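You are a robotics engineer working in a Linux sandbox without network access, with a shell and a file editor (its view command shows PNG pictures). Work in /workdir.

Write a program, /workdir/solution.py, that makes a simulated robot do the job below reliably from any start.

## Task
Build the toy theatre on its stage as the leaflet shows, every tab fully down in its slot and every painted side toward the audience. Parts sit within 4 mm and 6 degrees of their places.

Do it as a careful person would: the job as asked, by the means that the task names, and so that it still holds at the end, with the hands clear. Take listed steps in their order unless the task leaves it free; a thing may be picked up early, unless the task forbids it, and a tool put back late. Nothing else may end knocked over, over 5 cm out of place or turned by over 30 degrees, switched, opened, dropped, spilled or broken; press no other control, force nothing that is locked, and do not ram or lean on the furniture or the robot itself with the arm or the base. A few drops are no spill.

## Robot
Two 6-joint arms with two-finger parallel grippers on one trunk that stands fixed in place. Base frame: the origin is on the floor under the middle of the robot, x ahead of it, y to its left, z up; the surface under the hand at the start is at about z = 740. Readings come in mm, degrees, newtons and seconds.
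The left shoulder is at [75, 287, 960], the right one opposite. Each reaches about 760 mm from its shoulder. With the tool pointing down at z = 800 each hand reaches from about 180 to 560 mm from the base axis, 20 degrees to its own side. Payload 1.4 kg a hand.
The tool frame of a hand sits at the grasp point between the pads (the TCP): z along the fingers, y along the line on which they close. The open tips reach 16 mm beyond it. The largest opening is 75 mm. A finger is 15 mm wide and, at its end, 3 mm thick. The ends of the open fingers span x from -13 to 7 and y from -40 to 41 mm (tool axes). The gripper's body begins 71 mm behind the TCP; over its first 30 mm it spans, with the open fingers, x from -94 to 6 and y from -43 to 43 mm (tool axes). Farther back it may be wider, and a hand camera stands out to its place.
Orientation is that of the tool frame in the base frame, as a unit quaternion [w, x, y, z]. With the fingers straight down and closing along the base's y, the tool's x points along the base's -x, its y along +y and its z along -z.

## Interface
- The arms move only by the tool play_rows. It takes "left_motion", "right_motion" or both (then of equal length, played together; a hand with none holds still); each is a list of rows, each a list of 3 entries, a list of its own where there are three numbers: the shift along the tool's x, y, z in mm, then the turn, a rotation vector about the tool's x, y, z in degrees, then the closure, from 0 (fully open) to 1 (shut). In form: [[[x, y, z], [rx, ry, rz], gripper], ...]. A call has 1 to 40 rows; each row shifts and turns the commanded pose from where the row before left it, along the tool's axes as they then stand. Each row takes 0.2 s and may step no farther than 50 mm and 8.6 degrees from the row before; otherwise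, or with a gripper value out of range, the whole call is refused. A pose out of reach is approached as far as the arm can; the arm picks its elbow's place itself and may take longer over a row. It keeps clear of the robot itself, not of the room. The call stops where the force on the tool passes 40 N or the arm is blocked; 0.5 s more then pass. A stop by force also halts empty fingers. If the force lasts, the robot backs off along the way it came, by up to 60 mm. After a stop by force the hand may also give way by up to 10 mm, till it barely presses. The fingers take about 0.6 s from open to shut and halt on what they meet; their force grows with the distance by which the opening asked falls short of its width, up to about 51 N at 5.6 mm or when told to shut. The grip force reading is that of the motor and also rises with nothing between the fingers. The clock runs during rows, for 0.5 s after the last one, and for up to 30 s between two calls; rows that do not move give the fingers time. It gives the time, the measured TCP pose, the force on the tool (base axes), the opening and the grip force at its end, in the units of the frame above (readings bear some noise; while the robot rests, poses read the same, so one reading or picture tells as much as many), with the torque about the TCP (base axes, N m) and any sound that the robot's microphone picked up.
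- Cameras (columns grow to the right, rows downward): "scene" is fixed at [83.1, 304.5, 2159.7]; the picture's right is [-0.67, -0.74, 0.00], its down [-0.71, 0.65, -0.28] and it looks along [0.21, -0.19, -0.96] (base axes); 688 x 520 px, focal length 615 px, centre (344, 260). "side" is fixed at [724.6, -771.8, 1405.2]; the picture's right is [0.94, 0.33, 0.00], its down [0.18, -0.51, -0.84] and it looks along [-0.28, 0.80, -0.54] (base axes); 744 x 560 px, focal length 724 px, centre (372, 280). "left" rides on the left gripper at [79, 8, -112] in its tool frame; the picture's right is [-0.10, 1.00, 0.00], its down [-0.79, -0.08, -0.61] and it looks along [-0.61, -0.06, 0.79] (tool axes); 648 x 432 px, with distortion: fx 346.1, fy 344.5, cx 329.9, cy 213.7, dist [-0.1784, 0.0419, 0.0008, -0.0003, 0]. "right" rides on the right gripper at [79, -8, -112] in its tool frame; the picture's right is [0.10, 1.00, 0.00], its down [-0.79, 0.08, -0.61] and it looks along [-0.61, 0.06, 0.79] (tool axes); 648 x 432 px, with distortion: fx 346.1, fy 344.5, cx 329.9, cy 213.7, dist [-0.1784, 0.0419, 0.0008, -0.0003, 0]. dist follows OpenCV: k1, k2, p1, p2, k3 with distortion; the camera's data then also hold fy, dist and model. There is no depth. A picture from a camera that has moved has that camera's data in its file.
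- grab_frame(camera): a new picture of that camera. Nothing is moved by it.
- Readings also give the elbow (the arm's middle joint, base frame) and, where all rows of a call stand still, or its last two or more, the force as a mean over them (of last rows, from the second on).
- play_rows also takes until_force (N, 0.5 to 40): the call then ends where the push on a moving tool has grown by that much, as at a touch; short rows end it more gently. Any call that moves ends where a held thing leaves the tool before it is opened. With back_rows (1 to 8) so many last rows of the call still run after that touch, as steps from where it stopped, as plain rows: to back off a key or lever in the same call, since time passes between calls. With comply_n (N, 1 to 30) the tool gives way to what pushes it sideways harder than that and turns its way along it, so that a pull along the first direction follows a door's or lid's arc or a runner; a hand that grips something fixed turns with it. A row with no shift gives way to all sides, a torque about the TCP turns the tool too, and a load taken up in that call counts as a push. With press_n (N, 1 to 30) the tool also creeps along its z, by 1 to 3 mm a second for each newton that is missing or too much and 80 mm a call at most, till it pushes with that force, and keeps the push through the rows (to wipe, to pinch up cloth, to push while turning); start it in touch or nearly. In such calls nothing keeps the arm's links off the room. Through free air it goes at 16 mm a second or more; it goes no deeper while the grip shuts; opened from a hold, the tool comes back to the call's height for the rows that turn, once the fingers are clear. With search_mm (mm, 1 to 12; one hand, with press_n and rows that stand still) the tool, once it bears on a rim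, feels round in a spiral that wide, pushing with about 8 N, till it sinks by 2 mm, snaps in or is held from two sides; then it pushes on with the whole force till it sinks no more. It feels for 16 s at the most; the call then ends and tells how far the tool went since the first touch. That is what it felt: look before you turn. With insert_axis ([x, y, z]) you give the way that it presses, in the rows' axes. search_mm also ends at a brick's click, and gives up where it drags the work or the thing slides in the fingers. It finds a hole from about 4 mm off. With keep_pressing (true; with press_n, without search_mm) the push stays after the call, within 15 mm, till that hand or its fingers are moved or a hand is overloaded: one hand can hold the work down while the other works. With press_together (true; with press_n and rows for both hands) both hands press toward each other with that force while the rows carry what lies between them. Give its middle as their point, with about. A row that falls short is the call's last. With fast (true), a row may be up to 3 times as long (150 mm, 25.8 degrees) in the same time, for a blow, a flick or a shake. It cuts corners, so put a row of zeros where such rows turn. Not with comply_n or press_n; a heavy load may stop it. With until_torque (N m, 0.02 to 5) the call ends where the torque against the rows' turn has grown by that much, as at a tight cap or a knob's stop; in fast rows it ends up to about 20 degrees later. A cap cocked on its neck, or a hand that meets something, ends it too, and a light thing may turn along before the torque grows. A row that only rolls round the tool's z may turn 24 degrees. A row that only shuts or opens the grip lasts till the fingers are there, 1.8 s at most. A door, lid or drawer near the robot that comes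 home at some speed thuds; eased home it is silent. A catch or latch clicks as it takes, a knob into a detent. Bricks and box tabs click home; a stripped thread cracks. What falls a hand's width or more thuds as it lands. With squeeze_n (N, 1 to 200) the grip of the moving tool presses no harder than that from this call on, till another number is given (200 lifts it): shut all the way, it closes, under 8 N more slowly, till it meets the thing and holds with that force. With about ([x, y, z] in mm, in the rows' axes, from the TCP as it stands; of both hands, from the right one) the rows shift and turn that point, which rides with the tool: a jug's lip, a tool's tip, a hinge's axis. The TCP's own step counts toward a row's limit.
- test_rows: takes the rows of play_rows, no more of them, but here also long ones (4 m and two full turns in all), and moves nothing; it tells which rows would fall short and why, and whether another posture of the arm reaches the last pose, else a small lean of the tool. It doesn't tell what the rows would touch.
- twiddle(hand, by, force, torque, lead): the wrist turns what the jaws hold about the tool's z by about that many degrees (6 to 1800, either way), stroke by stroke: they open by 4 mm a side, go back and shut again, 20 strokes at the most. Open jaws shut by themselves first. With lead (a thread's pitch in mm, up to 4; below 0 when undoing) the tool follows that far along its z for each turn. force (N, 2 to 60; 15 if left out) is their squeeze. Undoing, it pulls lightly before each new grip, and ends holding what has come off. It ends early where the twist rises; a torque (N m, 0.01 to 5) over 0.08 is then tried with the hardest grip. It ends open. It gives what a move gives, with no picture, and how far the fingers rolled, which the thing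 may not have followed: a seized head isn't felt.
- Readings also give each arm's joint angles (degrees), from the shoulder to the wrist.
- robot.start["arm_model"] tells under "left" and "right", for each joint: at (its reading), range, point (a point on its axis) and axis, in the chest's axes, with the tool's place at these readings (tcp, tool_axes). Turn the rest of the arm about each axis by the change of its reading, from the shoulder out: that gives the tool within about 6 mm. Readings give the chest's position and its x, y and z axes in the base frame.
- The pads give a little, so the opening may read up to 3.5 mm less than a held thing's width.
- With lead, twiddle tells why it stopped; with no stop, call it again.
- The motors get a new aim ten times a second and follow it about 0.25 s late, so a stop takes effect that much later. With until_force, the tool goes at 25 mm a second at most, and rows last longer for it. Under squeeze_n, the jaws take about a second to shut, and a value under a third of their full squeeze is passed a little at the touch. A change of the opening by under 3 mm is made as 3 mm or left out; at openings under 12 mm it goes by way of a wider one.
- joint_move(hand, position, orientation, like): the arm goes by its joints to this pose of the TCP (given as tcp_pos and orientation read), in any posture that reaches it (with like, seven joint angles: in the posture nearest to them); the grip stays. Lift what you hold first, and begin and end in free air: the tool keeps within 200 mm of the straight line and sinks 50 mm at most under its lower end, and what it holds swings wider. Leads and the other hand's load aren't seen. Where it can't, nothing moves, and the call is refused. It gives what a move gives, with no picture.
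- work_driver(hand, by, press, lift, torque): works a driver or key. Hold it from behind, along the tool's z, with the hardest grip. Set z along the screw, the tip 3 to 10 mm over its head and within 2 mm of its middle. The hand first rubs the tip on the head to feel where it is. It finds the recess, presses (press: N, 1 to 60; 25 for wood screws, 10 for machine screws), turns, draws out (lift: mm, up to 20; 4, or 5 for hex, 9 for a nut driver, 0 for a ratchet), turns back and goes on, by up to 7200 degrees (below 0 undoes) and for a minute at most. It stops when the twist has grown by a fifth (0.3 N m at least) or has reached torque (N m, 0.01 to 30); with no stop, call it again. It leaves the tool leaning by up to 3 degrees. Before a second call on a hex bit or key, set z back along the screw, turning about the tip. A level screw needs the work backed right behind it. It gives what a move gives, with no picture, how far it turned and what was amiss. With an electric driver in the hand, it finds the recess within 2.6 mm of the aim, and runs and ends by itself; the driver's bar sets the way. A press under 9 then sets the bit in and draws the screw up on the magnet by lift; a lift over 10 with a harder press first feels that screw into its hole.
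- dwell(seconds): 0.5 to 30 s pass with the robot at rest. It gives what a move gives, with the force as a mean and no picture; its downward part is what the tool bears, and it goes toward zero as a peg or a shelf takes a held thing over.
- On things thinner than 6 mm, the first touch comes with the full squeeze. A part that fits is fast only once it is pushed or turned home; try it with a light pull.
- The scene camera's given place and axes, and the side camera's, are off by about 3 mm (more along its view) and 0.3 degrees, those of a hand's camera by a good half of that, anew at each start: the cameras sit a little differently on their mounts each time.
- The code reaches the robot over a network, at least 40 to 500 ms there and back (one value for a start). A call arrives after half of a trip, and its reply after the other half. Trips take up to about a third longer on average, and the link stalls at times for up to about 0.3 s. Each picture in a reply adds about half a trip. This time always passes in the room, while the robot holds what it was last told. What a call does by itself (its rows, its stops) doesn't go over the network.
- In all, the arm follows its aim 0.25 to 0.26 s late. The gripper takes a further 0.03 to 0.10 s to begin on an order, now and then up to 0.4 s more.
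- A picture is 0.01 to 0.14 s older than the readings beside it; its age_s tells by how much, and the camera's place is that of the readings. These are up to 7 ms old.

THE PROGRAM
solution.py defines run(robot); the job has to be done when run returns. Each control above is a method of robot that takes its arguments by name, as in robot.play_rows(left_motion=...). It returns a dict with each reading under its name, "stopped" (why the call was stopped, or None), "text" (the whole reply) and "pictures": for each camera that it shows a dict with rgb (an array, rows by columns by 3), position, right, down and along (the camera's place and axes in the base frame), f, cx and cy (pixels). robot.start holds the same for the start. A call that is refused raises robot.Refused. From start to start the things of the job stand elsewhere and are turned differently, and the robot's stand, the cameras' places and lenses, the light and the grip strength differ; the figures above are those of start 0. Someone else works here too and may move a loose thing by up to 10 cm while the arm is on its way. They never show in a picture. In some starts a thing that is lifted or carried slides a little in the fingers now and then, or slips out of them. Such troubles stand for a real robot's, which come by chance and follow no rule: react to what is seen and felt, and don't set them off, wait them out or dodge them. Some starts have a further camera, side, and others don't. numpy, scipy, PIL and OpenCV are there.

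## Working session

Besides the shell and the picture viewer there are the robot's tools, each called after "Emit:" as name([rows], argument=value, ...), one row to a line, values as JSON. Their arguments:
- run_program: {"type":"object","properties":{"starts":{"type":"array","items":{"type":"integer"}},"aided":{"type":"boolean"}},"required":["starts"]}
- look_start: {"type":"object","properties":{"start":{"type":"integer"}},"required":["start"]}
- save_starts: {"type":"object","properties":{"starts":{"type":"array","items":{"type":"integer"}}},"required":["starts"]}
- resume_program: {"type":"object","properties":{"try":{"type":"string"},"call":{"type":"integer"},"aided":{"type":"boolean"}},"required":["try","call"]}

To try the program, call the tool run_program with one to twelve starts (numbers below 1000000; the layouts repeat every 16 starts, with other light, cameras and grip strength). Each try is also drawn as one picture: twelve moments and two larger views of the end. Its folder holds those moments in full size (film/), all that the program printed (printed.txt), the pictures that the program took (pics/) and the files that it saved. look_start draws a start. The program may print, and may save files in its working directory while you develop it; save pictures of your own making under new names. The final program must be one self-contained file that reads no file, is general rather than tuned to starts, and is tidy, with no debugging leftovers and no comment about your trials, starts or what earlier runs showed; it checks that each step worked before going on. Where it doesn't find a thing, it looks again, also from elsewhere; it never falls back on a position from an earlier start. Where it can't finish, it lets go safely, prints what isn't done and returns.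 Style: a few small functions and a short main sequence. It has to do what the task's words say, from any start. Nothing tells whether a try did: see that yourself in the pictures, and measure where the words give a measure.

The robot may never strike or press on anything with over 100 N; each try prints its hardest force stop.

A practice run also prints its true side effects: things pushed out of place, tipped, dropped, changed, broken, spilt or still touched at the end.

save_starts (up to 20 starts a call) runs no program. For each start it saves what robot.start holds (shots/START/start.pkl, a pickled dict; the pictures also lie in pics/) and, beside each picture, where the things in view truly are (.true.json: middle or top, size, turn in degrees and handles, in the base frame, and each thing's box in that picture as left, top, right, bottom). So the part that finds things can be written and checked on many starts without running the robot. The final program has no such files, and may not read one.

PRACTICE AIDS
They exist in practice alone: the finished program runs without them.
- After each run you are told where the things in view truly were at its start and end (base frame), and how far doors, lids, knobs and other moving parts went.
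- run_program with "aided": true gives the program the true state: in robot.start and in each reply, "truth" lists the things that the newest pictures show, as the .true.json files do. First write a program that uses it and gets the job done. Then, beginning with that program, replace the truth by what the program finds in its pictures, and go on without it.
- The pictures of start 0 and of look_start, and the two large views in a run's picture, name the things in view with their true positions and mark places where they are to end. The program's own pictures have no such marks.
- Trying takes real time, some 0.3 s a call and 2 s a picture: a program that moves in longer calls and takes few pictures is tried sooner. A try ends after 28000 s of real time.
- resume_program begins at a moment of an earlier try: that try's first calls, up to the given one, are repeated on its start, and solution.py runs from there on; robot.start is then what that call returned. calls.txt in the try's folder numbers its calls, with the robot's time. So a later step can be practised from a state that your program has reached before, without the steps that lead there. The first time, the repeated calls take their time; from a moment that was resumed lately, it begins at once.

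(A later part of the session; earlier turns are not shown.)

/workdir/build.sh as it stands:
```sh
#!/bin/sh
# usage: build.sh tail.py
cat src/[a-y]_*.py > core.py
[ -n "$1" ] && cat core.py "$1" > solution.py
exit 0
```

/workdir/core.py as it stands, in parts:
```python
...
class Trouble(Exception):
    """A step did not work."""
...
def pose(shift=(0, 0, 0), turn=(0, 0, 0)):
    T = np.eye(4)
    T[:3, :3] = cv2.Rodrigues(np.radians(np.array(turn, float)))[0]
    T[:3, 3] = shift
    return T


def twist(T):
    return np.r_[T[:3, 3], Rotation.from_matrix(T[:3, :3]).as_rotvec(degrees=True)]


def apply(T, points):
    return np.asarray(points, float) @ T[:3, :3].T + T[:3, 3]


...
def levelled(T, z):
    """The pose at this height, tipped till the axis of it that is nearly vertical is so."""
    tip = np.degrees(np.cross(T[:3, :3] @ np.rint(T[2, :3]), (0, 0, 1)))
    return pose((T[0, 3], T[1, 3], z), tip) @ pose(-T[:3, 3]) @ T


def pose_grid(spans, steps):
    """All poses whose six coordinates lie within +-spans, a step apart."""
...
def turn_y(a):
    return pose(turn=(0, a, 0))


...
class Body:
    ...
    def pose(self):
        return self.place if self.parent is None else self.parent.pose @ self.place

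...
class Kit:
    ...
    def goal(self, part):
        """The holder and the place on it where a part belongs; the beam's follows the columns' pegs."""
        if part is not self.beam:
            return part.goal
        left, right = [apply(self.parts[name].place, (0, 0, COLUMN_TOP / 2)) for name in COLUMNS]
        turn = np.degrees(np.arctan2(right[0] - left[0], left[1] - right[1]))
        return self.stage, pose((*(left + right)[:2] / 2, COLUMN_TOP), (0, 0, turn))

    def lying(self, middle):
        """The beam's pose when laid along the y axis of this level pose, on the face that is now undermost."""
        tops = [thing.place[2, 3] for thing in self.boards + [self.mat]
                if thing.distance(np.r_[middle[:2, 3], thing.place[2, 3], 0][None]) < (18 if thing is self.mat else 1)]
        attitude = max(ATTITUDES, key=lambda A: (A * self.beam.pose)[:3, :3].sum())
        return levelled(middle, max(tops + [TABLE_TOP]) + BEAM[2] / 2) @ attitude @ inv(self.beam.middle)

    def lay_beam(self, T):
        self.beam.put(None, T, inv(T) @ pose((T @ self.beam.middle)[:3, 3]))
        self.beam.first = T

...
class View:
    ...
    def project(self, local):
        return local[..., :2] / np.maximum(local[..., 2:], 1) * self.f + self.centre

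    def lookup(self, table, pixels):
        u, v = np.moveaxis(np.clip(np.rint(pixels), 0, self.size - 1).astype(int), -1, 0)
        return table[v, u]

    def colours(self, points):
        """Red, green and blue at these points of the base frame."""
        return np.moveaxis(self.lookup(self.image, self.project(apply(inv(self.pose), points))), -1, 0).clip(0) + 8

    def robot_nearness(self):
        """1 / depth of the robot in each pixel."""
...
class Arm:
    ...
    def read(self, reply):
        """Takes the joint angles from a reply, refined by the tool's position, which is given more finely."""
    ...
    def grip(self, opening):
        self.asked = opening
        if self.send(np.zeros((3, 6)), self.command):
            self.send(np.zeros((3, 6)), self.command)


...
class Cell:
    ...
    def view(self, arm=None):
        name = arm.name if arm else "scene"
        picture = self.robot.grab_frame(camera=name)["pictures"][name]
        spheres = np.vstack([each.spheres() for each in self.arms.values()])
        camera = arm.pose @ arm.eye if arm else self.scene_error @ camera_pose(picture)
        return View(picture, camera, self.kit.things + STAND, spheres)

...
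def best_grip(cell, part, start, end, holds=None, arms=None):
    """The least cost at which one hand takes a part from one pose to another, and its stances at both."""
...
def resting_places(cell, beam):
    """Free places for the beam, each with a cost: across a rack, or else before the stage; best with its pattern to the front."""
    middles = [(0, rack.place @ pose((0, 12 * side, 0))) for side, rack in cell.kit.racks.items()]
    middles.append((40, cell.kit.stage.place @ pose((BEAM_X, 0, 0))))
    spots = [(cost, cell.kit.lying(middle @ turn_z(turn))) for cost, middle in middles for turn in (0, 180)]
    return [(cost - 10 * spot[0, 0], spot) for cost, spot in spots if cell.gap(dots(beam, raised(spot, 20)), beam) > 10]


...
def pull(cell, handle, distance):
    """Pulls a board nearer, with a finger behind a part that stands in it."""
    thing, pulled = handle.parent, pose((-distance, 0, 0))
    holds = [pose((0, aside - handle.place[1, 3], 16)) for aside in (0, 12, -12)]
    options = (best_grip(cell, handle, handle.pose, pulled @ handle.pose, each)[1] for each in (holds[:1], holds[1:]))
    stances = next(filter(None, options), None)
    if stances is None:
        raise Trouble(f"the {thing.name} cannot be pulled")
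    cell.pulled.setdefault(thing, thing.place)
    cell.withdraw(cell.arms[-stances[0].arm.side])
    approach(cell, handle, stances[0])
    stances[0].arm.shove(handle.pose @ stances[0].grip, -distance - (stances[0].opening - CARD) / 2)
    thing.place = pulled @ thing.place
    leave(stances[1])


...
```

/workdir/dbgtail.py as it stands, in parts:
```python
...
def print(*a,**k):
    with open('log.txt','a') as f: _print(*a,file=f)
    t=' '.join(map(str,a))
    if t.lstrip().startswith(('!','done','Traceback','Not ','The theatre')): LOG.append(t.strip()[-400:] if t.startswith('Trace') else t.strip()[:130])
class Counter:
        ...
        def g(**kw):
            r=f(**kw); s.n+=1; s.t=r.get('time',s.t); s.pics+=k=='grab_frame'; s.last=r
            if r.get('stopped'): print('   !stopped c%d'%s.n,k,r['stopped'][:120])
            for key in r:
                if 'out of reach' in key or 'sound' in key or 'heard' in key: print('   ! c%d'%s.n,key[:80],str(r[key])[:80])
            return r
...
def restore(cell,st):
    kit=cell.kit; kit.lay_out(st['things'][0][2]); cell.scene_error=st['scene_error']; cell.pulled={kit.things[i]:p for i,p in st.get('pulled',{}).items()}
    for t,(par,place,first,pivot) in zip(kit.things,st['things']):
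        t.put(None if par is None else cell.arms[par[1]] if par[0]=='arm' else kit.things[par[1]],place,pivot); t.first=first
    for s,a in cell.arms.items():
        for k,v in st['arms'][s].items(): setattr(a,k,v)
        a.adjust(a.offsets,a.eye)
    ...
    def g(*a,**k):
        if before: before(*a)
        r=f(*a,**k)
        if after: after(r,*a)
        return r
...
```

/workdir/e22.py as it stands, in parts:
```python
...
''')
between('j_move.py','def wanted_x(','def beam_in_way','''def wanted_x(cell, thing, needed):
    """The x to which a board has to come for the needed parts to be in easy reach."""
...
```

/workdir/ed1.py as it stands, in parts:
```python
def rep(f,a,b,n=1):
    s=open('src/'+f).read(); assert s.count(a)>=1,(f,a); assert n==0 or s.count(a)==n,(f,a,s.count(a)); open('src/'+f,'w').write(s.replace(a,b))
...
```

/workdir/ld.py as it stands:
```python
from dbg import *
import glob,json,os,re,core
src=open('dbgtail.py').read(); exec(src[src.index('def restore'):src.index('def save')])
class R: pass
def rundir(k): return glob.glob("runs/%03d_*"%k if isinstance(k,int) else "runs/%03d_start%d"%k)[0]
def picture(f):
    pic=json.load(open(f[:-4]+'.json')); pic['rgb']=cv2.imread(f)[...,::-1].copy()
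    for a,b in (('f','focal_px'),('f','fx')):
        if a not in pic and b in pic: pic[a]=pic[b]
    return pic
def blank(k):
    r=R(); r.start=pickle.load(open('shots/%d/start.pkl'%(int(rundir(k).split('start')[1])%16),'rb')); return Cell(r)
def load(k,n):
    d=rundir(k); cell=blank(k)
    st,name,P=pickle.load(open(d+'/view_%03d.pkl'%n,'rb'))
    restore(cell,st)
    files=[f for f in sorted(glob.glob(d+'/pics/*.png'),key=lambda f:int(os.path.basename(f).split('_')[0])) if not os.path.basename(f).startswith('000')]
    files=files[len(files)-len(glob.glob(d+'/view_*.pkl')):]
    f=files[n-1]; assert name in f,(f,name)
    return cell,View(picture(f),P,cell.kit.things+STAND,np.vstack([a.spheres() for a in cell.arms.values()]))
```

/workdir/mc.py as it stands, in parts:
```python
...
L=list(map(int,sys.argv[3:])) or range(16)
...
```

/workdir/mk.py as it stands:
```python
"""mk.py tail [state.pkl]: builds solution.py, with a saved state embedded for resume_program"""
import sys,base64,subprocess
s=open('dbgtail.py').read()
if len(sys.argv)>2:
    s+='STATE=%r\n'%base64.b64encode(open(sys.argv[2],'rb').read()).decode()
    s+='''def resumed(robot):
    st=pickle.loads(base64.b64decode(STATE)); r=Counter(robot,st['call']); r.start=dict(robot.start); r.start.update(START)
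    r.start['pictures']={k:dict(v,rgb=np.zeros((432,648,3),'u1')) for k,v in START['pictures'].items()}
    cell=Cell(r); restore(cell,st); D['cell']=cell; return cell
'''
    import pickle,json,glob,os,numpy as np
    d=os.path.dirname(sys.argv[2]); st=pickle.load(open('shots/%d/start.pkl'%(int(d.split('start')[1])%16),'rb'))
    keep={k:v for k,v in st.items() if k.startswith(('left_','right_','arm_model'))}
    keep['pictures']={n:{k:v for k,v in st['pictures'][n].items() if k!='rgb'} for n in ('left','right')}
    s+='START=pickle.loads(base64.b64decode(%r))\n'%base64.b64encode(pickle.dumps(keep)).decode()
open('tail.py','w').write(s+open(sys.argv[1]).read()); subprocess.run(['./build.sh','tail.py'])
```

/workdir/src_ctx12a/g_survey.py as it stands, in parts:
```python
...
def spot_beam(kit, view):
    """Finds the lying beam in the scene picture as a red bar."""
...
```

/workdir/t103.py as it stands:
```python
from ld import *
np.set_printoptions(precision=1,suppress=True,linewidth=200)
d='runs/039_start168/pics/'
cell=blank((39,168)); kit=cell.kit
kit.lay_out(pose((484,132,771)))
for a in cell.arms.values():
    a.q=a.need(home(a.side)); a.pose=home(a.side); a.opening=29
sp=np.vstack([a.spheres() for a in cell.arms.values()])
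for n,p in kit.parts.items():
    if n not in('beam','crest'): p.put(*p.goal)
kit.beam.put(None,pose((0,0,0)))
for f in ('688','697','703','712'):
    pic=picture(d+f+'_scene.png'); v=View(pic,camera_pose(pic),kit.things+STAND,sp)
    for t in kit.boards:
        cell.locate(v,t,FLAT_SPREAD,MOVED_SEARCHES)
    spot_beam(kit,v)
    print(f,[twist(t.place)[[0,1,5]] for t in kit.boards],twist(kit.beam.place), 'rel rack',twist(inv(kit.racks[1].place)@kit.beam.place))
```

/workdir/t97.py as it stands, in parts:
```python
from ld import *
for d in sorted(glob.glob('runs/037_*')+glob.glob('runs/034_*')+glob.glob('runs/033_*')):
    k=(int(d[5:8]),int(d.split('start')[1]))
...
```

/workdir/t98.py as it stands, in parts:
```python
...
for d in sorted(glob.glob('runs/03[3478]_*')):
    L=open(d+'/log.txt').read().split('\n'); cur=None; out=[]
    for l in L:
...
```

View /workdir/runs/039_start162/film.png

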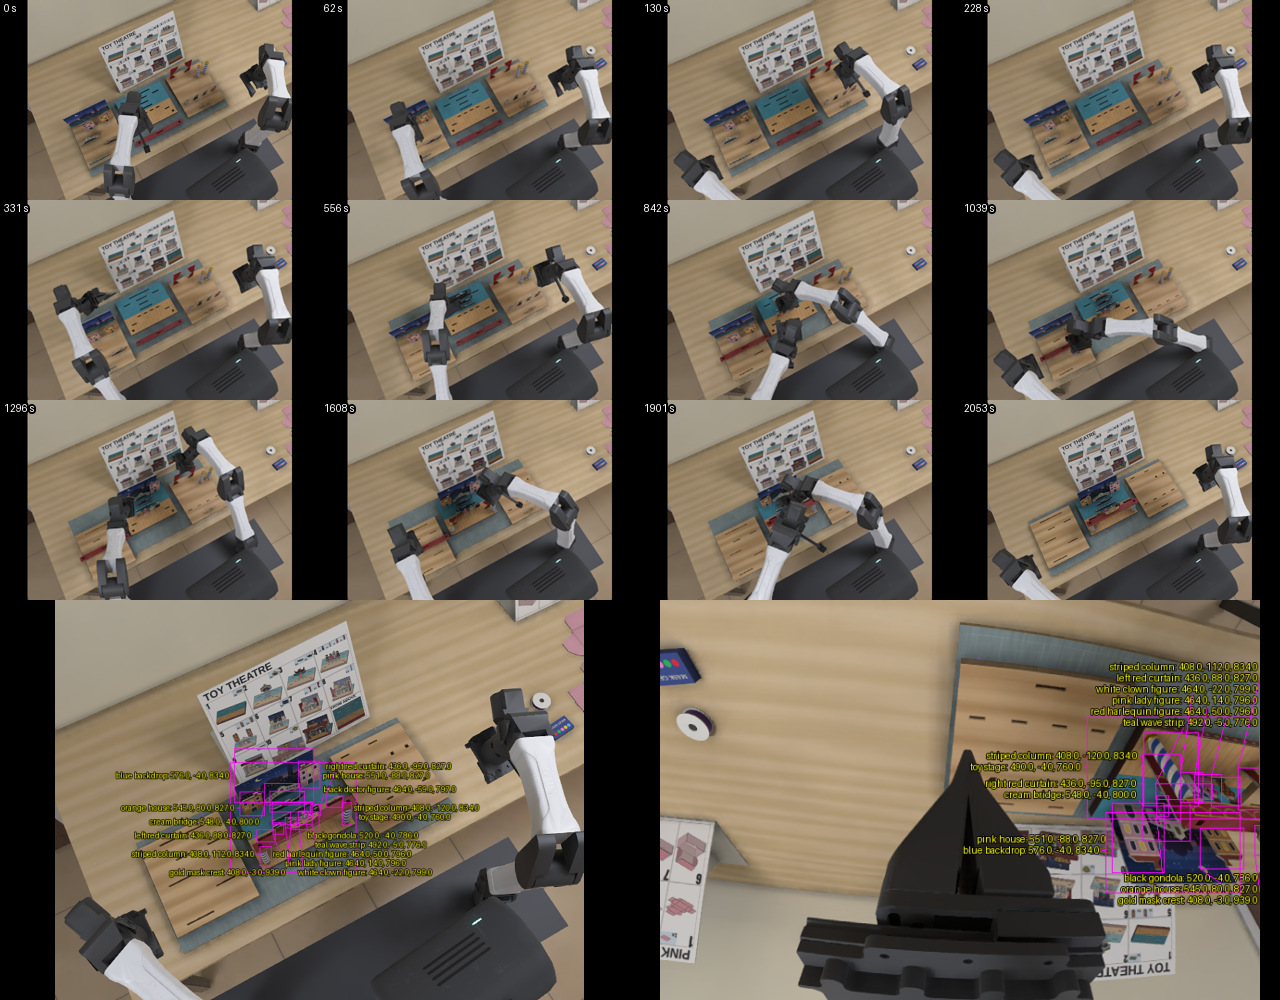

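```bash
cd /workdir && (timeout 560 python3 mc.py 2000 8 2 > mc_a.txt 2>&1 &) ; cat > t104.py <<'EOF'
from ld import *
import sys
np.set_printoptions(precision=1,suppress=True,linewidth=200)
def spot(kit,view,neutral):
    grid = kit.stage.first @ pose((-120, 0, 5)) @ pose_grid((180, 400, 0, 0, 0, 45), (4, 8, 1, 1, 1, 3))
    probes = [(x, y, -0.5 if x else 1) for x in (-26, 0, 26) for y in range(-120, 121, 20)] + [(0, 146, -1), (0, -146, -1)]
    scores,hidden,H = 0,view.robot_nearness()>0,0
    for x, y, weight in probes:
        points=grid[:, :3, :3] @ (x, y, 0) + grid[:, :3, 3]
        red, green, blue = view.colours(points)
        s=weight * np.clip((red - 2 * green + blue) / (red + green + blue), 0, 0.25)
        h=view.lookup(hidden,view.project(apply(inv(view.pose),points))); H+=h*(weight>0)
        scores += s if neutral is None else np.where(h,neutral*(weight>0),s)
    return grid[scores.argmax()],scores.max(),H[scores.argmax()]
for d in sorted(glob.glob('runs/038_*')+glob.glob('runs/037_*')):
    k=(int(d[5:8]),int(d.split('start')[1])); L=open(d+'/log.txt').read().split('\n'); out=[]
    for i,l in enumerate(L):
        if l.startswith('beam t'):
            truth=np.array(l[l.index('[')+1:-1].split(),float)
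            j=max(j for j in range(i) if ' spot ' in L[j]); n=int(re.findall(r'loc v(\d+)',' '.join(L[:j]))[-1])
            cell,v=load(k,n); B=cell.kit.stage.first@pose(truth[:3],truth[3:])@cell.kit.beam.middle
            row=[]
            for neutral in (None,0.05,0.08):
                T,s,h=spot(cell.kit,v,neutral); e=apply(inv(T),B[:3,3]); row.append('(%.0f,%.0f) %.2f h%d'%(e[0],e[1],s,h))
            out.append(' / '.join(row))
    print(k,'\n      '.join(out),flush=True)
EOF
timeout 560 python3 t104.py; cat mc_a.txt
```

```text
(37, 128) (-1,-9) 3.05 h0 / (-1,-9) 3.05 h0 / (-1,-9) 3.05 h0
(37, 129) (-1,-9) 2.94 h0 / (-1,-9) 2.94 h0 / (-1,-9) 2.94 h0
      (-1,-9) 2.93 h0 / (-1,-9) 2.93 h0 / (-1,-9) 2.93 h0
(37, 130) (-1,-9) 3.12 h0 / (-1,-9) 3.12 h0 / (-1,-9) 3.12 h0
      (2,0) 2.88 h0 / (2,0) 2.88 h0 / (2,0) 2.88 h0
(37, 131) (2,-2) 3.21 h0 / (2,-2) 3.21 h0 / (2,-2) 3.21 h0
      (2,-1) 3.21 h0 / (2,-1) 3.21 h0 / (2,-1) 3.21 h0
(37, 133) (-11,6) 2.62 h0 / (-11,6) 2.62 h0 / (-11,6) 2.62 h0
      (-11,8) 2.62 h0 / (-11,8) 2.62 h0 / (-11,8) 2.62 h0
(37, 134) (-1,8) 3.18 h0 / (-1,8) 3.18 h0 / (-1,8) 3.18 h0
      (-1,-1) 3.18 h0 / (-1,-1) 3.18 h0 / (-1,-1) 3.18 h0
(37, 135) (-5,45) 2.72 h1 / (-5,5) 2.62 h3 / (-5,5) 2.71 h3
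      (-12,-11) 2.69 h0 / (-12,-11) 2.69 h0 / (-12,-11) 2.69 h0
(37, 136) (-2,-10) 3.04 h0 / (-2,-10) 3.04 h0 / (-2,-10) 3.04 h0
(37, 138) (-2,0) 3.21 h0 / (-2,0) 3.21 h0 / (-2,0) 3.21 h0
      (-3,10) 3.25 h0 / (-3,10) 3.25 h0 / (-3,10) 3.25 h0
(37, 139) (-7,-2) 3.18 h0 / (-7,-2) 3.18 h0 / (-7,-2) 3.18 h0
      (-2,-10) 3.19 h0 / (-2,-10) 3.19 h0 / (-2,-10) 3.19 h0
(37, 140) (5,10) 3.25 h0 / (5,10) 3.25 h0 / (5,10) 3.25 h0
      (-11,-6) 2.74 h0 / (-11,-6) 2.74 h0 / (-11,-6) 2.74 h0
(37, 143) (-6,-1) 3.20 h0 / (-6,-1) 3.20 h0 / (-6,-1) 3.20 h0
      (1,7) 3.18 h0 / (1,7) 3.18 h0 / (1,7) 3.18 h0
      (4,1) 3.19 h0 / (4,1) 3.19 h0 / (4,1) 3.19 h0
(38, 144) (-1,7) 3.17 h0 / (-1,7) 3.17 h0 / (-1,7) 3.17 h0
      (-7,4) 2.79 h0 / (-7,4) 2.79 h0 / (-7,4) 2.79 h0
(38, 145) (-1,-10) 2.98 h0 / (-1,-10) 2.98 h0 / (-1,-10) 2.98 h0
      (-1,-11) 2.99 h0 / (-1,-11) 2.99 h0 / (-1,-11) 2.99 h0
      (-3,-11) 2.98 h0 / (-3,-11) 2.98 h0 / (-3,-11) 2.98 h0
(38, 146) (-9,0) 3.20 h0 / (-9,0) 3.20 h0 / (-9,0) 3.20 h0
      (-0,-7) 2.58 h0 / (-0,-7) 2.58 h0 / (-0,-7) 2.58 h0
(38, 147) (-5,-2) 3.17 h0 / (-5,-2) 3.17 h0 / (-5,-2) 3.17 h0
      (-1,-10) 3.17 h0 / (-1,-10) 3.17 h0 / (-1,-10) 3.17 h0
(38, 148) (-1,-1) 3.23 h0 / (-1,-1) 3.23 h0 / (-1,-1) 3.23 h0
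      (-1,-9) 3.21 h0 / (-1,-9) 3.21 h0 / (-1,-9) 3.21 h0
(38, 149) (-6,8) 2.62 h0 / (-6,8) 2.62 h0 / (-6,8) 2.62 h0
      (-6,9) 2.63 h0 / (-6,9) 2.63 h0 / (-6,9) 2.63 h0
(38, 150) (2,0) 3.23 h0 / (2,0) 3.23 h0 / (2,0) 3.23 h0
      (-2,-1) 3.21 h0 / (-2,-1) 3.21 h0 / (-2,-1) 3.21 h0
(38, 151) (-10,6) 3.10 h0 / (-10,6) 3.10 h0 / (-10,6) 3.10 h0
      (-2,2) 2.55 h0 / (-2,2) 2.55 h0 / (-2,2) 2.55 h0
(38, 152) (3,-2) 3.22 h0 / (3,-2) 3.22 h0 / (3,-2) 3.22 h0
      (1,-2) 3.21 h0 / (1,-2) 3.21 h0 / (1,-2) 3.21 h0
      (2,-3) 3.20 h0 / (2,-3) 3.20 h0 / (2,-3) 3.20 h0
      (1,-9) 3.19 h0 / (1,-9) 3.19 h0 / (1,-9) 3.19 h0
      (2,-2) 3.20 h0 / (2,-2) 3.20 h0 / (2,-2) 3.20 h0
(38, 153) (-2,-6) 3.11 h0 / (-2,-6) 3.11 h0 / (-2,-6) 3.11 h0
      (-3,-6) 3.07 h0 / (-3,-6) 3.07 h0 / (-3,-6) 3.07 h0
(38, 154) (-5,-2) 3.04 h0 / (-5,-2) 3.04 h0 / (-5,-2) 3.04 h0
      (-6,3) 3.08 h2 / (2,-5) 2.85 h2 / (2,-5) 2.91 h2
(38, 156) (-3,1) 3.24 h0 / (-3,1) 3.24 h0 / (-3,1) 3.24 h0
      (-11,2) 2.66 h0 / (-11,2) 2.66 h0 / (-11,2) 2.66 h0
2000 L2 [r 473>420] [l 476>398] [s 499>432] 63s
2001 L2 [r 482>420] [l 451>398] [s 491>455] 63s
2002 L2 [r 467>420] [l 465>398] [s 491>455] 75s
2003 L2 [r 467>420] [l 458>398] [s 488>452] 66s
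2004 L2 [r 472>420] [l 462>398] [s 492>456] 66s
2005 L2 [r 479>420] [l 468>398] [s 498>432] 69s
2006 L2 [r 455>420] [l 485>398] [s 495>432] 71s
```

```bash
cd /workdir && cp core.py tidy_039.py && python3 - <<'EOF'
from ed1 import *
import inspect
print(inspect.getsource(rep))
EOF
grep -n "def spot_beam" -A13 src/g_survey.py
```

```text
def rep(f,a,b,n=1):
    s=open('src/'+f).read(); assert s.count(a)>=1,(f,a); assert n==0 or s.count(a)==n,(f,a,s.count(a)); open('src/'+f,'w').write(s.replace(a,b))

89:def spot_beam(kit, view):
90-    """Finds the lying beam in the scene picture as a red bar."""
91-    grid = kit.stage.first @ pose((-120, 0, 5)) @ pose_grid((180, 400, 0, 0, 0, 45), (4, 8, 1, 1, 1, 3))
92-    probes = [(x, y, -0.5 if x else 1) for x in (-26, 0, 26) for y in range(-120, 121, 20)] + [(0, 146, -1), (0, -146, -1)]
93-    scores = 0
94-    for x, y, weight in probes:
95-        red, green, blue = view.colours(grid[:, :3, :3] @ (x, y, 0) + grid[:, :3, 3])
96-        scores += weight * np.clip((red - 2 * green + blue) / (red + green + blue), 0, 0.25)
97-    if scores.max() < 0.7:
98-        raise Trouble("the beam is not seen")
99-    kit.lay_beam(kit.lying(grid[scores.argmax()]))
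100-
101-
102-def overview(cell):
```

```bash
cd /workdir && python3 - <<'EOF'
from ed1 import *
rep('g_survey.py','''    """Finds the lying beam in the scene picture as a red bar."""''','''    """Finds the lying beam in the scene picture as a red bar; what the robot hides of it counts as half red."""''')
rep('g_survey.py','''    scores = 0
    for x, y, weight in probes:
        red, green, blue = view.colours(grid[:, :3, :3] @ (x, y, 0) + grid[:, :3, 3])
        scores += weight * np.clip((red - 2 * green + blue) / (red + green + blue), 0, 0.25)
    if scores.max() < 0.7:
        raise Trouble("the beam is not seen")
    kit.lay_beam(kit.lying(grid[scores.argmax()]))
''','''    scores, unseen, robot = 0, 0, view.robot_nearness() > 0
    for x, y, weight in probes:
        points = grid[:, :3, :3] @ (x, y, 0) + grid[:, :3, 3]
        (red, green, blue), hidden = view.colours(points), view.lookup(robot, view.project(apply(inv(view.pose), points)))
        scores += weight * ~hidden * np.clip((red - 2 * green + blue) / (red + green + blue), 0, 0.25)
        unseen += hidden * (weight > 0)
    best = (scores + 0.125 * unseen).argmax()
    if scores[best] < 0.4:
        raise Trouble("the beam is not seen")
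    kit.lay_beam(kit.lying(grid[best]))
''')
EOF
./build.sh; python3 t103.py; cat > t105.py <<'EOF'
from ld import *
for d in sorted(glob.glob('runs/038_*')+glob.glob('runs/037_*')):
    k=(int(d[5:8]),int(d.split('start')[1])); L=open(d+'/log.txt').read().split('\n'); out=[]
    for i,l in enumerate(L):
        if l.startswith('beam t'):
            truth=np.array(l[l.index('[')+1:-1].split(),float)
            j=max(j for j in range(i) if ' spot ' in L[j]); n=int(re.findall(r'loc v(\d+)',' '.join(L[:j]))[-1])
            cell,v=load(k,n); B=cell.kit.stage.first@pose(truth[:3],truth[3:])@cell.kit.beam.middle
            spot_beam(cell.kit,v); e=((cell.kit.beam.place@cell.kit.beam.middle)-B)[:2,3]; out.append('(%.0f,%.0f)'%tuple(e))
    print(k[1],*out,end=' | ',flush=True)
EOF
python3 t105.py
```

```text
688 [array([453.3, 134.5,  -0.4]), array([413.4, 414.4,  -1. ]), array([ 437.3, -147.9,    0.7])] [420. 420. 766.   0.   0.   0.] rel rack [ 6.5  5.7 -0.   0.   0.   1. ]
697 [array([453.4, 134.5,  -0.4]), array([413.4, 414.4,  -1. ]), array([ 435.6, -146.5,    0.8])] [420. 420. 766.   0.   0.   0.] rel rack [ 6.5  5.7 -0.   0.   0.   1. ]
703 [array([453.3, 134.5,  -0.4]), array([413.4, 414.4,  -1. ]), array([ 435.6, -146.5,    0.8])] [412. 420. 766.   0.   0.   3.] rel rack [-1.5  5.6  0.   0.   0.   4. ]
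712 [array([453.4, 134.5,  -0.4]), array([413.4, 414.4,  -1. ]), array([ 435.7, -146.5,    0.8])] [420. 420. 766.   0.   0.  -6.] rel rack [ 6.5  5.7 -0.   0.   0.  -5. ]
128 (2,9) | 129 (2,9) (1,9) | 130 (1,9) (-2,-0) | 131 (-2,2) (-2,1) | 133 (12,-6) (11,-7) | 134 (0,-8) (1,1) | 135 (5,-5) (11,13) | 136 (2,10) | 138 (2,-0) (3,-10) | 139 (7,1) (2,10) | 140 (-5,-10) (10,6) | 143 (6,2) (-1,-7) (-4,-1) | 144 (1,-7) (7,-4) | 145 (1,10) (2,10) (4,11) | 146 (9,-0) (0,7) | 147 (5,2) (1,10) | 148 (1,1) (1,9) | 149 (6,-7) (7,-8) | 150 (-2,-0) (2,1) | 151 (10,-7) (2,-2) | 152 (-3,2) (-1,2) (-2,3) (-1,9) (-2,2) | 153 (2,6) (3,6) | 154 (5,2) (-2,5) | 156 (3,-1) (11,-2) | 
```

```bash
cd /workdir && python3 mk.py tail0.py && python3 -c "import solution"
```

```text
(no output)
```

Emit:
run_program(starts=[162,168])

```text
start 162: the program ran to its end; ended at 2039 s after 717 calls; force stops 0; side effects: none; picture: runs/040_start162/film.png
truly, at the start (base frame, mm): toy stage middle [490.0, -4.0, 760.0], turned -90.0 degrees; cream bridge middle [466.0, 328.0, 795.0], turned -90.0 degrees; black gondola middle [410.0, 226.0, 781.0], turned -90.0 degrees; teal wave strip middle [356.0, 320.0, 771.0], turned -90.0 degrees; red harlequin figure middle [410.0, -314.0, 791.0], turned -90.0 degrees; pink lady figure middle [410.0, -370.0, 791.0], turned -90.0 degrees; white clown figure middle [410.0, -202.0, 794.0], turned -90.0 degrees; black doctor figure middle [410.0, -259.0, 792.0], turned -90.0 degrees; orange house middle [520.0, 208.0, 822.0], turned -90.0 degrees; pink house middle [521.0, 298.0, 822.0], turned -90.0 degrees; blue backdrop middle [577.0, 278.0, 829.0], turned -90.0 degrees; left red curtain middle [575.0, -216.0, 822.0], turned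 -90.0 degrees; right red curtain middle [575.0, -296.0, 822.0], turned -90.0 degrees; gold mask crest middle [355.0, -286.0, 784.0], turned -90.0 degrees; striped column middle [520.0, -331.0, 829.0], turned -90.0 degrees; striped column middle [520.0, -378.0, 829.0], turned -90.0 degrees
truly, at the end (base frame, mm): toy stage middle [458.0, -5.0, 760.0], turned -90.0 degrees; cream bridge middle [516.0, -5.0, 800.0], turned -90.0 degrees; black gondola middle [488.0, -5.0, 786.0], turned -90.0 degrees; teal wave strip middle [460.0, -5.0, 776.0], turned -90.0 degrees; red harlequin figure middle [432.0, 49.0, 796.0], turned -90.0 degrees; pink lady figure middle [432.0, 13.0, 796.0], turned -90.0 degrees; white clown figure middle [432.0, -24.0, 799.0], turned -90.0 degrees; black doctor figure middle [432.0, -60.0, 797.0], turned -90.0 degrees; orange house middle [517.0, 78.0, 827.0], turned -90.0 degrees; pink house middle [516.0, -89.0, 827.0], turned -90.0 degrees; blue backdrop middle [547.0, -5.0, 834.0], turned -90.0 degrees; left red curtain middle [405.0, 87.0, 827.0], turned -90.0 degrees; right red curtain middle [406.0, -97.0, 827.0], turned -90.0 degrees; gold mask crest middle [377.0, -5.0, 939.0], turned -90.0 degrees; striped column middle [377.0, 111.0, 834.0], turned -89.0 degrees; striped column middle [376.0, -121.0, 834.0], turned -90.0 degrees
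The theatre is built.
done t2038 c717 p169 r2074

start 168: the program ran to its end; ended at 2167 s after 756 calls; force stops 0; side effects: none; picture: runs/040_start168/film.png
truly, at the start (base frame, mm): toy stage middle [484.0, 132.0, 760.0], turned -90.0 degrees; cream bridge middle [460.0, 464.0, 795.0], turned -90.0 degrees; black gondola middle [405.0, 361.0, 781.0], turned -90.0 degrees; teal wave strip middle [350.0, 456.0, 771.0], turned -90.0 degrees; red harlequin figure middle [404.0, -178.0, 791.0], turned -90.0 degrees; pink lady figure middle [403.0, -235.0, 791.0], turned -90.0 degrees; white clown figure middle [404.0, -67.0, 794.0], turned -90.0 degrees; black doctor figure middle [404.0, -123.0, 792.0], turned -90.0 degrees; orange house middle [515.0, 344.0, 822.0], turned -90.0 degrees; pink house middle [515.0, 434.0, 822.0], turned -90.0 degrees; blue backdrop middle [572.0, 413.0, 829.0], turned -90.0 degrees; left red curtain middle [569.0, -81.0, 822.0], turned -90.0 degrees; right red curtain middle [569.0, -160.0, 822.0], turned -90.0 degrees; gold mask crest middle [349.0, -150.0, 784.0], turned -90.0 degrees; striped column middle [514.0, -195.0, 829.0], turned -90.0 degrees; striped column middle [513.0, -242.0, 829.0], turned -90.0 degrees
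truly, at the end (base frame, mm): toy stage middle [448.0, 131.0, 760.0], turned -90.0 degrees; cream bridge middle [506.0, 132.0, 800.0], turned -90.0 degrees; black gondola middle [478.0, 131.0, 786.0], turned -90.0 degrees; teal wave strip middle [450.0, 131.0, 776.0], turned -90.0 degrees; red harlequin figure middle [422.0, 185.0, 796.0], turned -89.0 degrees; pink lady figure middle [422.0, 148.0, 796.0], turned -90.0 degrees; white clown figure middle [422.0, 112.0, 799.0], turned -90.0 degrees; black doctor figure middle [423.0, 76.0, 797.0], turned -90.0 degrees; orange house middle [506.0, 215.0, 827.0], turned -90.0 degrees; pink house middle [507.0, 48.0, 827.0], turned -90.0 degrees; blue backdrop middle [534.0, 132.0, 834.0], turned -90.0 degrees; left red curtain middle [394.0, 223.0, 827.0], turned -90.0 degrees; right red curtain middle [398.0, 39.0, 827.0], turned -90.0 degrees; gold mask crest middle [366.0, 130.0, 939.0], turned -90.0 degrees; striped column middle [366.0, 247.0, 834.0], turned -88.0 degrees; striped column middle [367.0, 14.0, 834.0], turned -90.0 degrees
!stopped c634 play_rows stopped in row 5 (left hand): the held thing left the tool; the commanded pose is now the measured one
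!TROUBLE stopped in row 5 (left hand): the held thing left the tool; the commanded pose is now the measured one t1866 c634 p156 r2
The theatre is built.
done t2167 c756 p182 r2305
```

```bash
cd /workdir && ls runs/040_start162/st_* | head -20; grep -n "== pull stage" -A22 runs/040_start162/log.txt | cut -c1-170; grep -n "TROUBLE" -B8 -A22 runs/040_start168/log.txt | cut -c1-170
```

```text
runs/040_start162/st_039_cal.pkl
runs/040_start162/st_043_pull_crest.pkl
runs/040_start162/st_077_pull_wave.pkl
runs/040_start162/st_116_bridge.pkl
runs/040_start162/st_147_gondola.pkl
runs/040_start162/st_182_wave.pkl
runs/040_start162/st_209_pull_wave.pkl
runs/040_start162/st_253_harlequin.pkl
runs/040_start162/st_280_lady.pkl
runs/040_start162/st_303_clown.pkl
runs/040_start162/st_327_doctor.pkl
runs/040_start162/st_352_pink_house.pkl
runs/040_start162/st_394_orange_house.pkl
runs/040_start162/st_425_backdrop.pkl
runs/040_start162/st_451_left_curtain.pkl
runs/040_start162/st_490_right_curtain.pkl
runs/040_start162/st_512_left_column.pkl
runs/040_start162/st_538_right_column.pkl
runs/040_start162/st_567_review.pkl
runs/040_start162/st_576_setbeam.pkl
122:== pull stage t592 c209 p46 r586
123-   pick beam t592 c209 p46 r596 right cost 6.9 pinch(0,17) z=(0.00,0.00,-1.00) open 50
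124-     fit v47 beam n276 0.94 mv[-1.6  4.3  4.2  0.2 -1.6  3.3]
125-       grip 0 21.5
126-       grip 50.0 50.0
127-       loc v48 stage n266 0.96 at[-1.   3.   1.4  0.3 -0.1  0.1]
128-       shove -40 t706 c247 p48 r680 [-30.9  -1.4   2.8]
129-       grip 10.0 10.0
130-       loc v49 stage n461 0.99 at[-31.8  -1.1   0.   -0.    0.   -0.1]
131-       loc v49 left rack n247 0.97 at[-62.5   0.2  -0.1  -0.    0.    0.2]
132-       loc v49 right rack n161 0.81 at[-42.   -0.6   0.   -0.    0.    0.7]
133-       spot [ -64. -296.   -5.    0.   -0.    3.]
134-== harlequin t725 c253 p49 r695
135-   pick harlequin t725 c253 p49 r695 right cost 4.8 pinch(-0,44) z=(0.00,0.50,-0.87) open 29
136-       loc v50 right rack n69 0.68 at[-43.3   0.3  -1.3  -0.1   0.2   1. ]
137-       grip 0 2.2
138-   insert t748 c259 p50 r713 stage [-26.  54.   0.]
139-       post 0.77
140-       loc v51 stage n192 0.98 at[-32.6   1.2   0.7   0.4   0.   -0.1]
141-       loc v52 stage n357 0.99 at[-31.8  -2.9   0.1  -0.3   0.2   0. ]
142-     fit v52 harlequi n119 0.85 mv[-0.1  0.1  0.  -0.5 -0.  -0.1]
143-       tab 0.91 h 17.4 [ 0.1  0.9  5.4  0.1 -0.1 -0. ]
144-       tab 0.48 h 15.2 [-0.1 -0.5  3.2 -0.2 -0.  -0.2]
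535-     fit v155 beam n149 0.71 mv[ 1.2 -9.  14.1 -4.8  1.5  0.7]
536-beam t1836 c627 p155 r1989 [-81.5 296.4  -5.   -0.   -0.   -0.8]
537-== beam t1836 c627 p155 r1989
538-   pick beam t1836 c627 p155 r1989 left cost 5.0 pinch(0,17) z=(0.00,-0.00,-1.00) open 50
539-     fit v156 beam n287 0.99 mv[ 2.1  2.2  2.5  0.5 -1.2  0.3]
540-       grip 0 21.3
541-   insert t1863 c633 p156 r2004 stage [-82.2  -0.1 126. ]
542-   !stopped c634 play_rows stopped in row 5 (left hand): the held thing left the tool; the commanded pose is now the measured one
543:   !TROUBLE stopped in row 5 (left hand): the held thing left the tool; the commanded pose is now the measured one t1866 c634 p156 r2006 ['set_part', 'carry', 'insert
544-set_beam beam: stopped in row 5 (left hand): the held thing left the tool; the commanded pose is now the measured one
545-       grip 0 0.0
546-       loc v157 stage n156 0.87 at[-35.9  -0.6   0.    0.    0.    0.5]
547-       loc v157 left rack n268 0.97 at[-52.6  -1.9   0.    0.   -0.   -0.2]
548-       loc v157 right rack n233 0.94 at[-29.8   0.3  -0.    0.    0.    1.4]
549-       spot [-80. 288.  -5.   0.  -0.  -3.]
550-       loc v158 stage n159 0.88 at[-35.8  -0.5   0.    0.   -0.    0.5]
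551-       loc v158 left rack n263 0.99 at[-52.6  -1.9   0.    0.   -0.   -0.2]
552-       loc v158 right rack n232 0.94 at[-29.8   0.3   0.    0.    0.    1.4]
553-       spot [-80. 288.  -5.   0.  -0.   0.]
554-       post 1.00
555-     fit v159 beam n368 0.86 mv[-4.8  7.9  0.3 -0.  -0.5 -0.6]
556-     fit v159 beam n370 0.90 mv[ 3.5 -7.7 -0.3 -0.6  2.4 -0.1]
557-     fit v159 beam n281 0.92 mv[ 0.6  8.4 -3.7  0.4 -3.2  0.3]
558-     fit v159 beam n208 0.87 mv[-12.4  -3.6   3.7  -0.2   0.4   0.4]
559-     fit v159 beam n326 0.94 mv[ 4.6  7.6  0.3 -0.5 -2.5  0.2]
560-     fit v159 beam n342 0.91 mv[-5.  -8.1 -0.4 -0.2  0.1  0.7]
561-     fit v159 beam n216 0.88 mv[-13.4   3.   -4.6  -0.1  -0.4  -0.5]
562-     fit v159 beam n280 0.84 mv[-0.8 -8.2  3.8  0.4  3.2 -0.2]
563-beam t1874 c639 p159 r2023 [-84.8 295.9  -5.   -0.   -0.   -0.6]
564-== beam t1874 c639 p159 r2023
565-   pick beam t1874 c639 p159 r2023 left cost 5.0 pinch(0,17) z=(0.00,-0.00,-1.00) open 50
```

```bash
cd /workdir && cat > t106.py <<'EOF'
from ld import *
np.set_printoptions(precision=1,suppress=True,linewidth=200)
cell=blank((40,162)); st=pickle.load(open('runs/040_start162/st_209_pull_wave.pkl','rb')); restore(cell,st); kit=cell.kit
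h=kit.parts['wave']; print([a.offsets for a in cell.arms.values()],twist(kit.stage.place),twist(h.place),twist(kit.parts['gondola'].place))
base=kit.stage.place
def show(tag):
    out=[]
    for aside in (0,12,-12,24,-24,36,-36):
        for arm in cell.arms.values():
            c,s=best_grip(cell,h,h.pose,pose((-36,0,0))@h.pose,[pose((0,aside-h.place[1,3],16))],[arm])
            out.append('%d%s:%s'%(aside,arm.name[0],'-' if s is None else '%.0f/o%d/t%.0f'%(c,s[0].opening,np.degrees(np.arcsin(s[0].grip[1,2])))))
    print(tag,*out,flush=True)
for extra,spot in resting_places(cell,kit.beam)[:4:2]:
    kit.lay_beam(spot)
    for dx in (0,4,8):
        kit.stage.place=pose((dx,0,0))@base; show('beam y%.0f dx%d'%(spot[1,3],dx))
    kit.stage.place=base
EOF
python3 t106.py
```

```text
[array([-0.3, -0.3,  0.7, -0.4, -1.4,  1.1]), array([ 0.1, -0.4,  0.6,  0.3,  1.3,  0.5])] [486.5 -11.2 771.9  -0.3  -0.   -0.5] [ 2.1 -0.3 -0.8 -1.1 -0.   0.2] [30.   0.2 -0.3  0.1 -0.2  0.1]
beam y286 dx0 0l:- 0r:26/o10/t20 12l:34/o10/t-10 12r:- -12l:25/o10/t-50 -12r:21/o21/t10 24l:30/o10/t-10 24r:- -24l:25/o10/t-50 -24r:16/o15/t40 36l:- 36r:- -36l:23/o10/t-50 -36r:15/o21/t20
beam y286 dx4 0l:- 0r:26/o10/t20 12l:42/o10/t-10 12r:- -12l:25/o10/t-50 -12r:24/o21/t10 24l:32/o10/t-10 24r:- -24l:25/o10/t-50 -24r:16/o15/t40 36l:- 36r:- -36l:23/o10/t-50 -36r:15/o21/t20
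beam y286 dx8 0l:- 0r:27/o10/t20 12l:- 12r:- -12l:25/o10/t-50 -12r:25/o10/t20 24l:35/o10/t-10 24r:- -24l:25/o10/t-50 -24r:16/o15/t40 36l:- 36r:- -36l:23/o10/t-50 -36r:16/o21/t20
beam y-301 dx0 0l:- 0r:26/o10/t20 12l:34/o10/t-10 12r:- -12l:25/o10/t-50 -12r:21/o21/t10 24l:30/o10/t-10 24r:- -24l:25/o10/t-50 -24r:16/o15/t40 36l:- 36r:- -36l:23/o10/t-50 -36r:15/o21/t20
beam y-301 dx4 0l:- 0r:26/o10/t20 12l:42/o10/t-10 12r:- -12l:25/o10/t-50 -12r:24/o21/t10 24l:32/o10/t-10 24r:- -24l:25/o10/t-50 -24r:16/o15/t40 36l:- 36r:- -36l:23/o10/t-50 -36r:15/o21/t20
beam y-301 dx8 0l:- 0r:27/o10/t20 12l:- 12r:- -12l:25/o10/t-50 -12r:25/o10/t20 24l:35/o10/t-10 24r:- -24l:25/o10/t-50 -24r:16/o15/t40 36l:- 36r:- -36l:23/o10/t-50 -36r:16/o21/t20
```

```bash
cd /workdir && cat > t107.py <<'EOF'
from ld import *
np.set_printoptions(precision=1,suppress=True,linewidth=200)
cell=blank((40,162)); st=pickle.load(open('runs/040_start162/st_209_pull_wave.pkl','rb')); restore(cell,st); kit=cell.kit
h=kit.parts['wave']; g=kit.parts['gondola']; kit.lay_beam(resting_places(cell,kit.beam)[0][1])
def show(tag):
    out=[]
    for z in (16,19):
      for asides in ((0,),(12,-12),(24,-24)):
        c,s=best_grip(cell,h,h.pose,pose((-36,0,0))@h.pose,[pose((0,a-h.place[1,3],z)) for a in asides])
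        out.append('z%d a%d:%s'%(z,asides[0],'-' if s is None else '%.0f/o%d'%(c,s[0].opening)))
    print(tag,*out,flush=True)
for dz,lean_,gl in ((0,0,0),(-1.5,0,0),(-2.5,0,0),(0,2,0),(0,-2,0),(0,3,-3),(-1,3,-3),(-1,-3,-3)):
    h.place=h.goal[1]@pose((0,0,dz),(0,lean_,0)); g.place=g.goal[1]@turn_y(gl); show(str((dz,lean_,gl)))
EOF
python3 t107.py; grep -h "released wave\|released gondola" runs/03[78]_*/log.txt | cut -c1-90
```

```text
(0, 0, 0) z16 a0:18/o15 z16 a12:18/o15 z16 a24:16/o15 z19 a0:11/o29 z19 a12:11/o29 z19 a24:12/o29
(-1.5, 0, 0) z16 a0:33/o10 z16 a12:29/o10 z16 a24:19/o15 z19 a0:13/o29 z19 a12:13/o29 z19 a24:14/o21
(-2.5, 0, 0) z16 a0:- z16 a12:- z16 a24:- z19 a0:15/o21 z19 a12:15/o21 z19 a24:15/o15
(0, 2, 0) z16 a0:24/o10 z16 a12:24/o10 z16 a24:17/o15 z19 a0:12/o21 z19 a12:13/o21 z19 a24:14/o29
(0, -2, 0) z16 a0:19/o21 z16 a12:18/o21 z16 a24:16/o21 z19 a0:11/o29 z19 a12:11/o29 z19 a24:12/o29
(0, 3, -3) z16 a0:24/o10 z16 a12:25/o10 z16 a24:20/o10 z19 a0:12/o21 z19 a12:13/o21 z19 a24:15/o21
(-1, 3, -3) z16 a0:- z16 a12:43/o10 z16 a24:22/o10 z19 a0:14/o21 z19 a12:14/o21 z19 a24:17/o21
(-1, -3, -3) z16 a0:27/o10 z16 a12:26/o10 z16 a24:19/o15 z19 a0:13/o21 z19 a12:13/o21 z19 a24:13/o29
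   released gondola True [ 0.2  0.6 -0.3  0.2 -0.1  0.1]
   released wave True [ 0.7  2.1 -1.6  0.7 -1.2 -0. ]
   released gondola True [ 0.2 -0.1 -0.3  0.5  0.   0.1]
   released wave True [-0.7  0.   0.4 -0.2  1.9  0. ]
   released gondola True [ 0.3  0.2 -0.2  0.1 -0.1  0.1]
   released wave True [ 1.  -0.5 -0.2 -0.  -2.1 -0.1]
   released gondola True [ 0.6 -0.  -0.5  0.5 -0.7  0.5]
   released wave True [-0.8  0.   0.7 -0.2  2.1 -0.2]
   released gondola True [-0.1 -0.4 -0.3 -0.1  0.2 -0.3]
   released wave True [ 0.1 -0.2  0.2 -0.   0.1 -0.1]
   released gondola True [-0.1 -0.1 -0.2 -0.   0.2 -0.2]
   released wave True [-0.6 -0.6  0.6 -0.   1.9 -0.3]
   released gondola True [ 1.   0.  -0.2  0.5 -1.6 -0.1]
   released wave True [-0.7 -0.3  0.6 -0.   1.8  0.1]
   released gondola True [ 0.3  0.  -0.2  0.1 -0.9  0.1]
   released wave True [ 0.3 -0.1 -1.  -0.8 -0.6  0. ]
   released gondola True [-0.2 -0.  -0.1  0.1 -0.2  0.1]
   released wave True [ 0.3 -0.4 -1.4  1.4 -0.1  0.1]
   released gondola True [ 0.2 -0.2 -0.2  0.1 -0.5  0.1]
   released wave True [ 0.2 -0.2 -1.2 -0.9 -1.2  0.1]
   released gondola True [ 0.6 -0.2 -0.2  0.4 -0.6  0. ]
   released wave True [-1.  -0.5  0.8  0.   3.  -0.1]
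   released gondola True [ 0.2 -0.1 -0.1 -0.2 -0.6 -0.1]
   released wave True [ 0.4 -0.4 -1.1 -0.9 -1.4 -0.1]
   released gondola True [ 0.3 -0.5 -0.2 -0.3 -0.1  0.1]
   released wave True [ 0.5  0.3  0.  -0.  -0.4 -0. ]
   released gondola True [ 0.1  0.1 -0.2 -0.2 -0.4  0.1]
   released wave True [-0.8 -0.1 -1.1 -0.7  1.8 -0.2]
   released gondola True [-0.   0.  -0.3  0.1 -0.2  0.2]
   released wave True [-0.9 -0.4  0.6  0.   3.  -0.2]
   released gondola True [ 0.2  0.1 -0.2 -0.1  0.  -0.1]
   released wave True [ 1.1  0.3 -1.8  0.1 -2.5 -0.2]
   released gondola True [ 0.2 -0.  -0.   0.5 -0.  -0.2]
   released wave True [-0.8  0.1  0.5 -0.   2.1  0. ]
   released gondola True [ 0.2  0.5 -0.1  0.4 -0.  -0.2]
   released wave True [-0.2 -0.5 -1.7 -0.1 -0.3 -0.3]
   released gondola True [ 0.3  0.1 -0.2  0.  -0.2 -0. ]
   released wave True [-0.7 -0.6  0.6 -0.3  2.  -0.3]
   released gondola True [ 0.4 -0.1 -0.1  0.2 -0.6  0.2]
   released wave True [ 0.6  0.3 -1.4  1.  -0.8 -0.3]
   released gondola True [ 0.4 -0.4 -0.2  0.2 -0.6  0.1]
   released wave True [-0.6  0.  -0.  -0.6  1.6  0. ]
   released gondola True [ 0.3  0.2 -0.3  0.1  0.   0.1]
   released wave True [-0.5 -0.7  1.  -0.2  1.9 -0.2]
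   released gondola True [ 0.4 -0.2 -0.  -0.2 -0.2  0.1]
   released wave True [ 1.  -0.7 -0.6 -0.6 -2.7  0. ]
   released gondola True [ 0.6 -0.1 -0.2  0.2 -0.6  0.1]
   released wave True [ 0.7  0.3 -0.1 -0.1 -0.8 -0.1]
```

```bash
cd /workdir && python3 - <<'EOF'
from ed1 import *
rep('j_move.py','''    thing, pulled = handle.parent, pose((-distance, 0, 0))
''','''    thing, pulled, handle.place = handle.parent, pose((-distance, 0, 0)), levelled(handle.place, 0)
''')
EOF
./build.sh && diff tidy_039.py core.py; python3 unused.py; (timeout 400 python3 mc.py 3000 4 2 0 10 12 > mc_a.txt 2>&1 &); timeout 400 python3 mc.py 3004 4 7 8 5 2; sleep 20; cat mc_a.txt; cp core.py solution.py; python3 -c "import solution"; md5sum solution.py
```

```text
983c983
<     """Finds the lying beam in the scene picture as a red bar."""
---
>     """Finds the lying beam in the scene picture as a red bar; what the robot hides of it counts as half red."""
986c986
<     scores = 0
---
>     scores, unseen, robot = 0, 0, view.robot_nearness() > 0
988,990c988,993
<         red, green, blue = view.colours(grid[:, :3, :3] @ (x, y, 0) + grid[:, :3, 3])
<         scores += weight * np.clip((red - 2 * green + blue) / (red + green + blue), 0, 0.25)
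<     if scores.max() < 0.7:
---
>         points = grid[:, :3, :3] @ (x, y, 0) + grid[:, :3, 3]
>         (red, green, blue), hidden = view.colours(points), view.lookup(robot, view.project(apply(inv(view.pose), points)))
>         scores += weight * ~hidden * np.clip((red - 2 * green + blue) / (red + green + blue), 0, 0.25)
>         unseen += hidden * (weight > 0)
>     best = (scores + 0.125 * unseen).argmax()
>     if scores[best] < 0.4:
992c995
<     kit.lay_beam(kit.lying(grid[scores.argmax()]))
---
>     kit.lay_beam(kit.lying(grid[best]))
1581c1584
<     thing, pulled = handle.parent, pose((-distance, 0, 0))
---
>     thing, pulled, handle.place = handle.parent, pose((-distance, 0, 0)), levelled(handle.place, 0)
140
3004 L7 [r 437>420] [l 460>368] [s 473>437] 64s
3005 L8 [r 446>420] [l 450>398] [s 473>437] 70s
3006 L5  22s
3007 L2 [r 466>420] [l 447>398] [s 482>446] 53s
3000 L2 [r 463>420] [l 473>398] [s 493>432] 46s
3001 L0 [r 469>420] [l 459>398] [s 489>453] 45s
3002 L10 [r 495>420] [l 504>398] [s 524>432] 51s
3003 L12 [r 503>420] [l 492>398] [s 523>432] left curtain:20 left column:21 51s
b7c8e5b1f56313fb6c34b9b68a3fa3aa  solution.py
```

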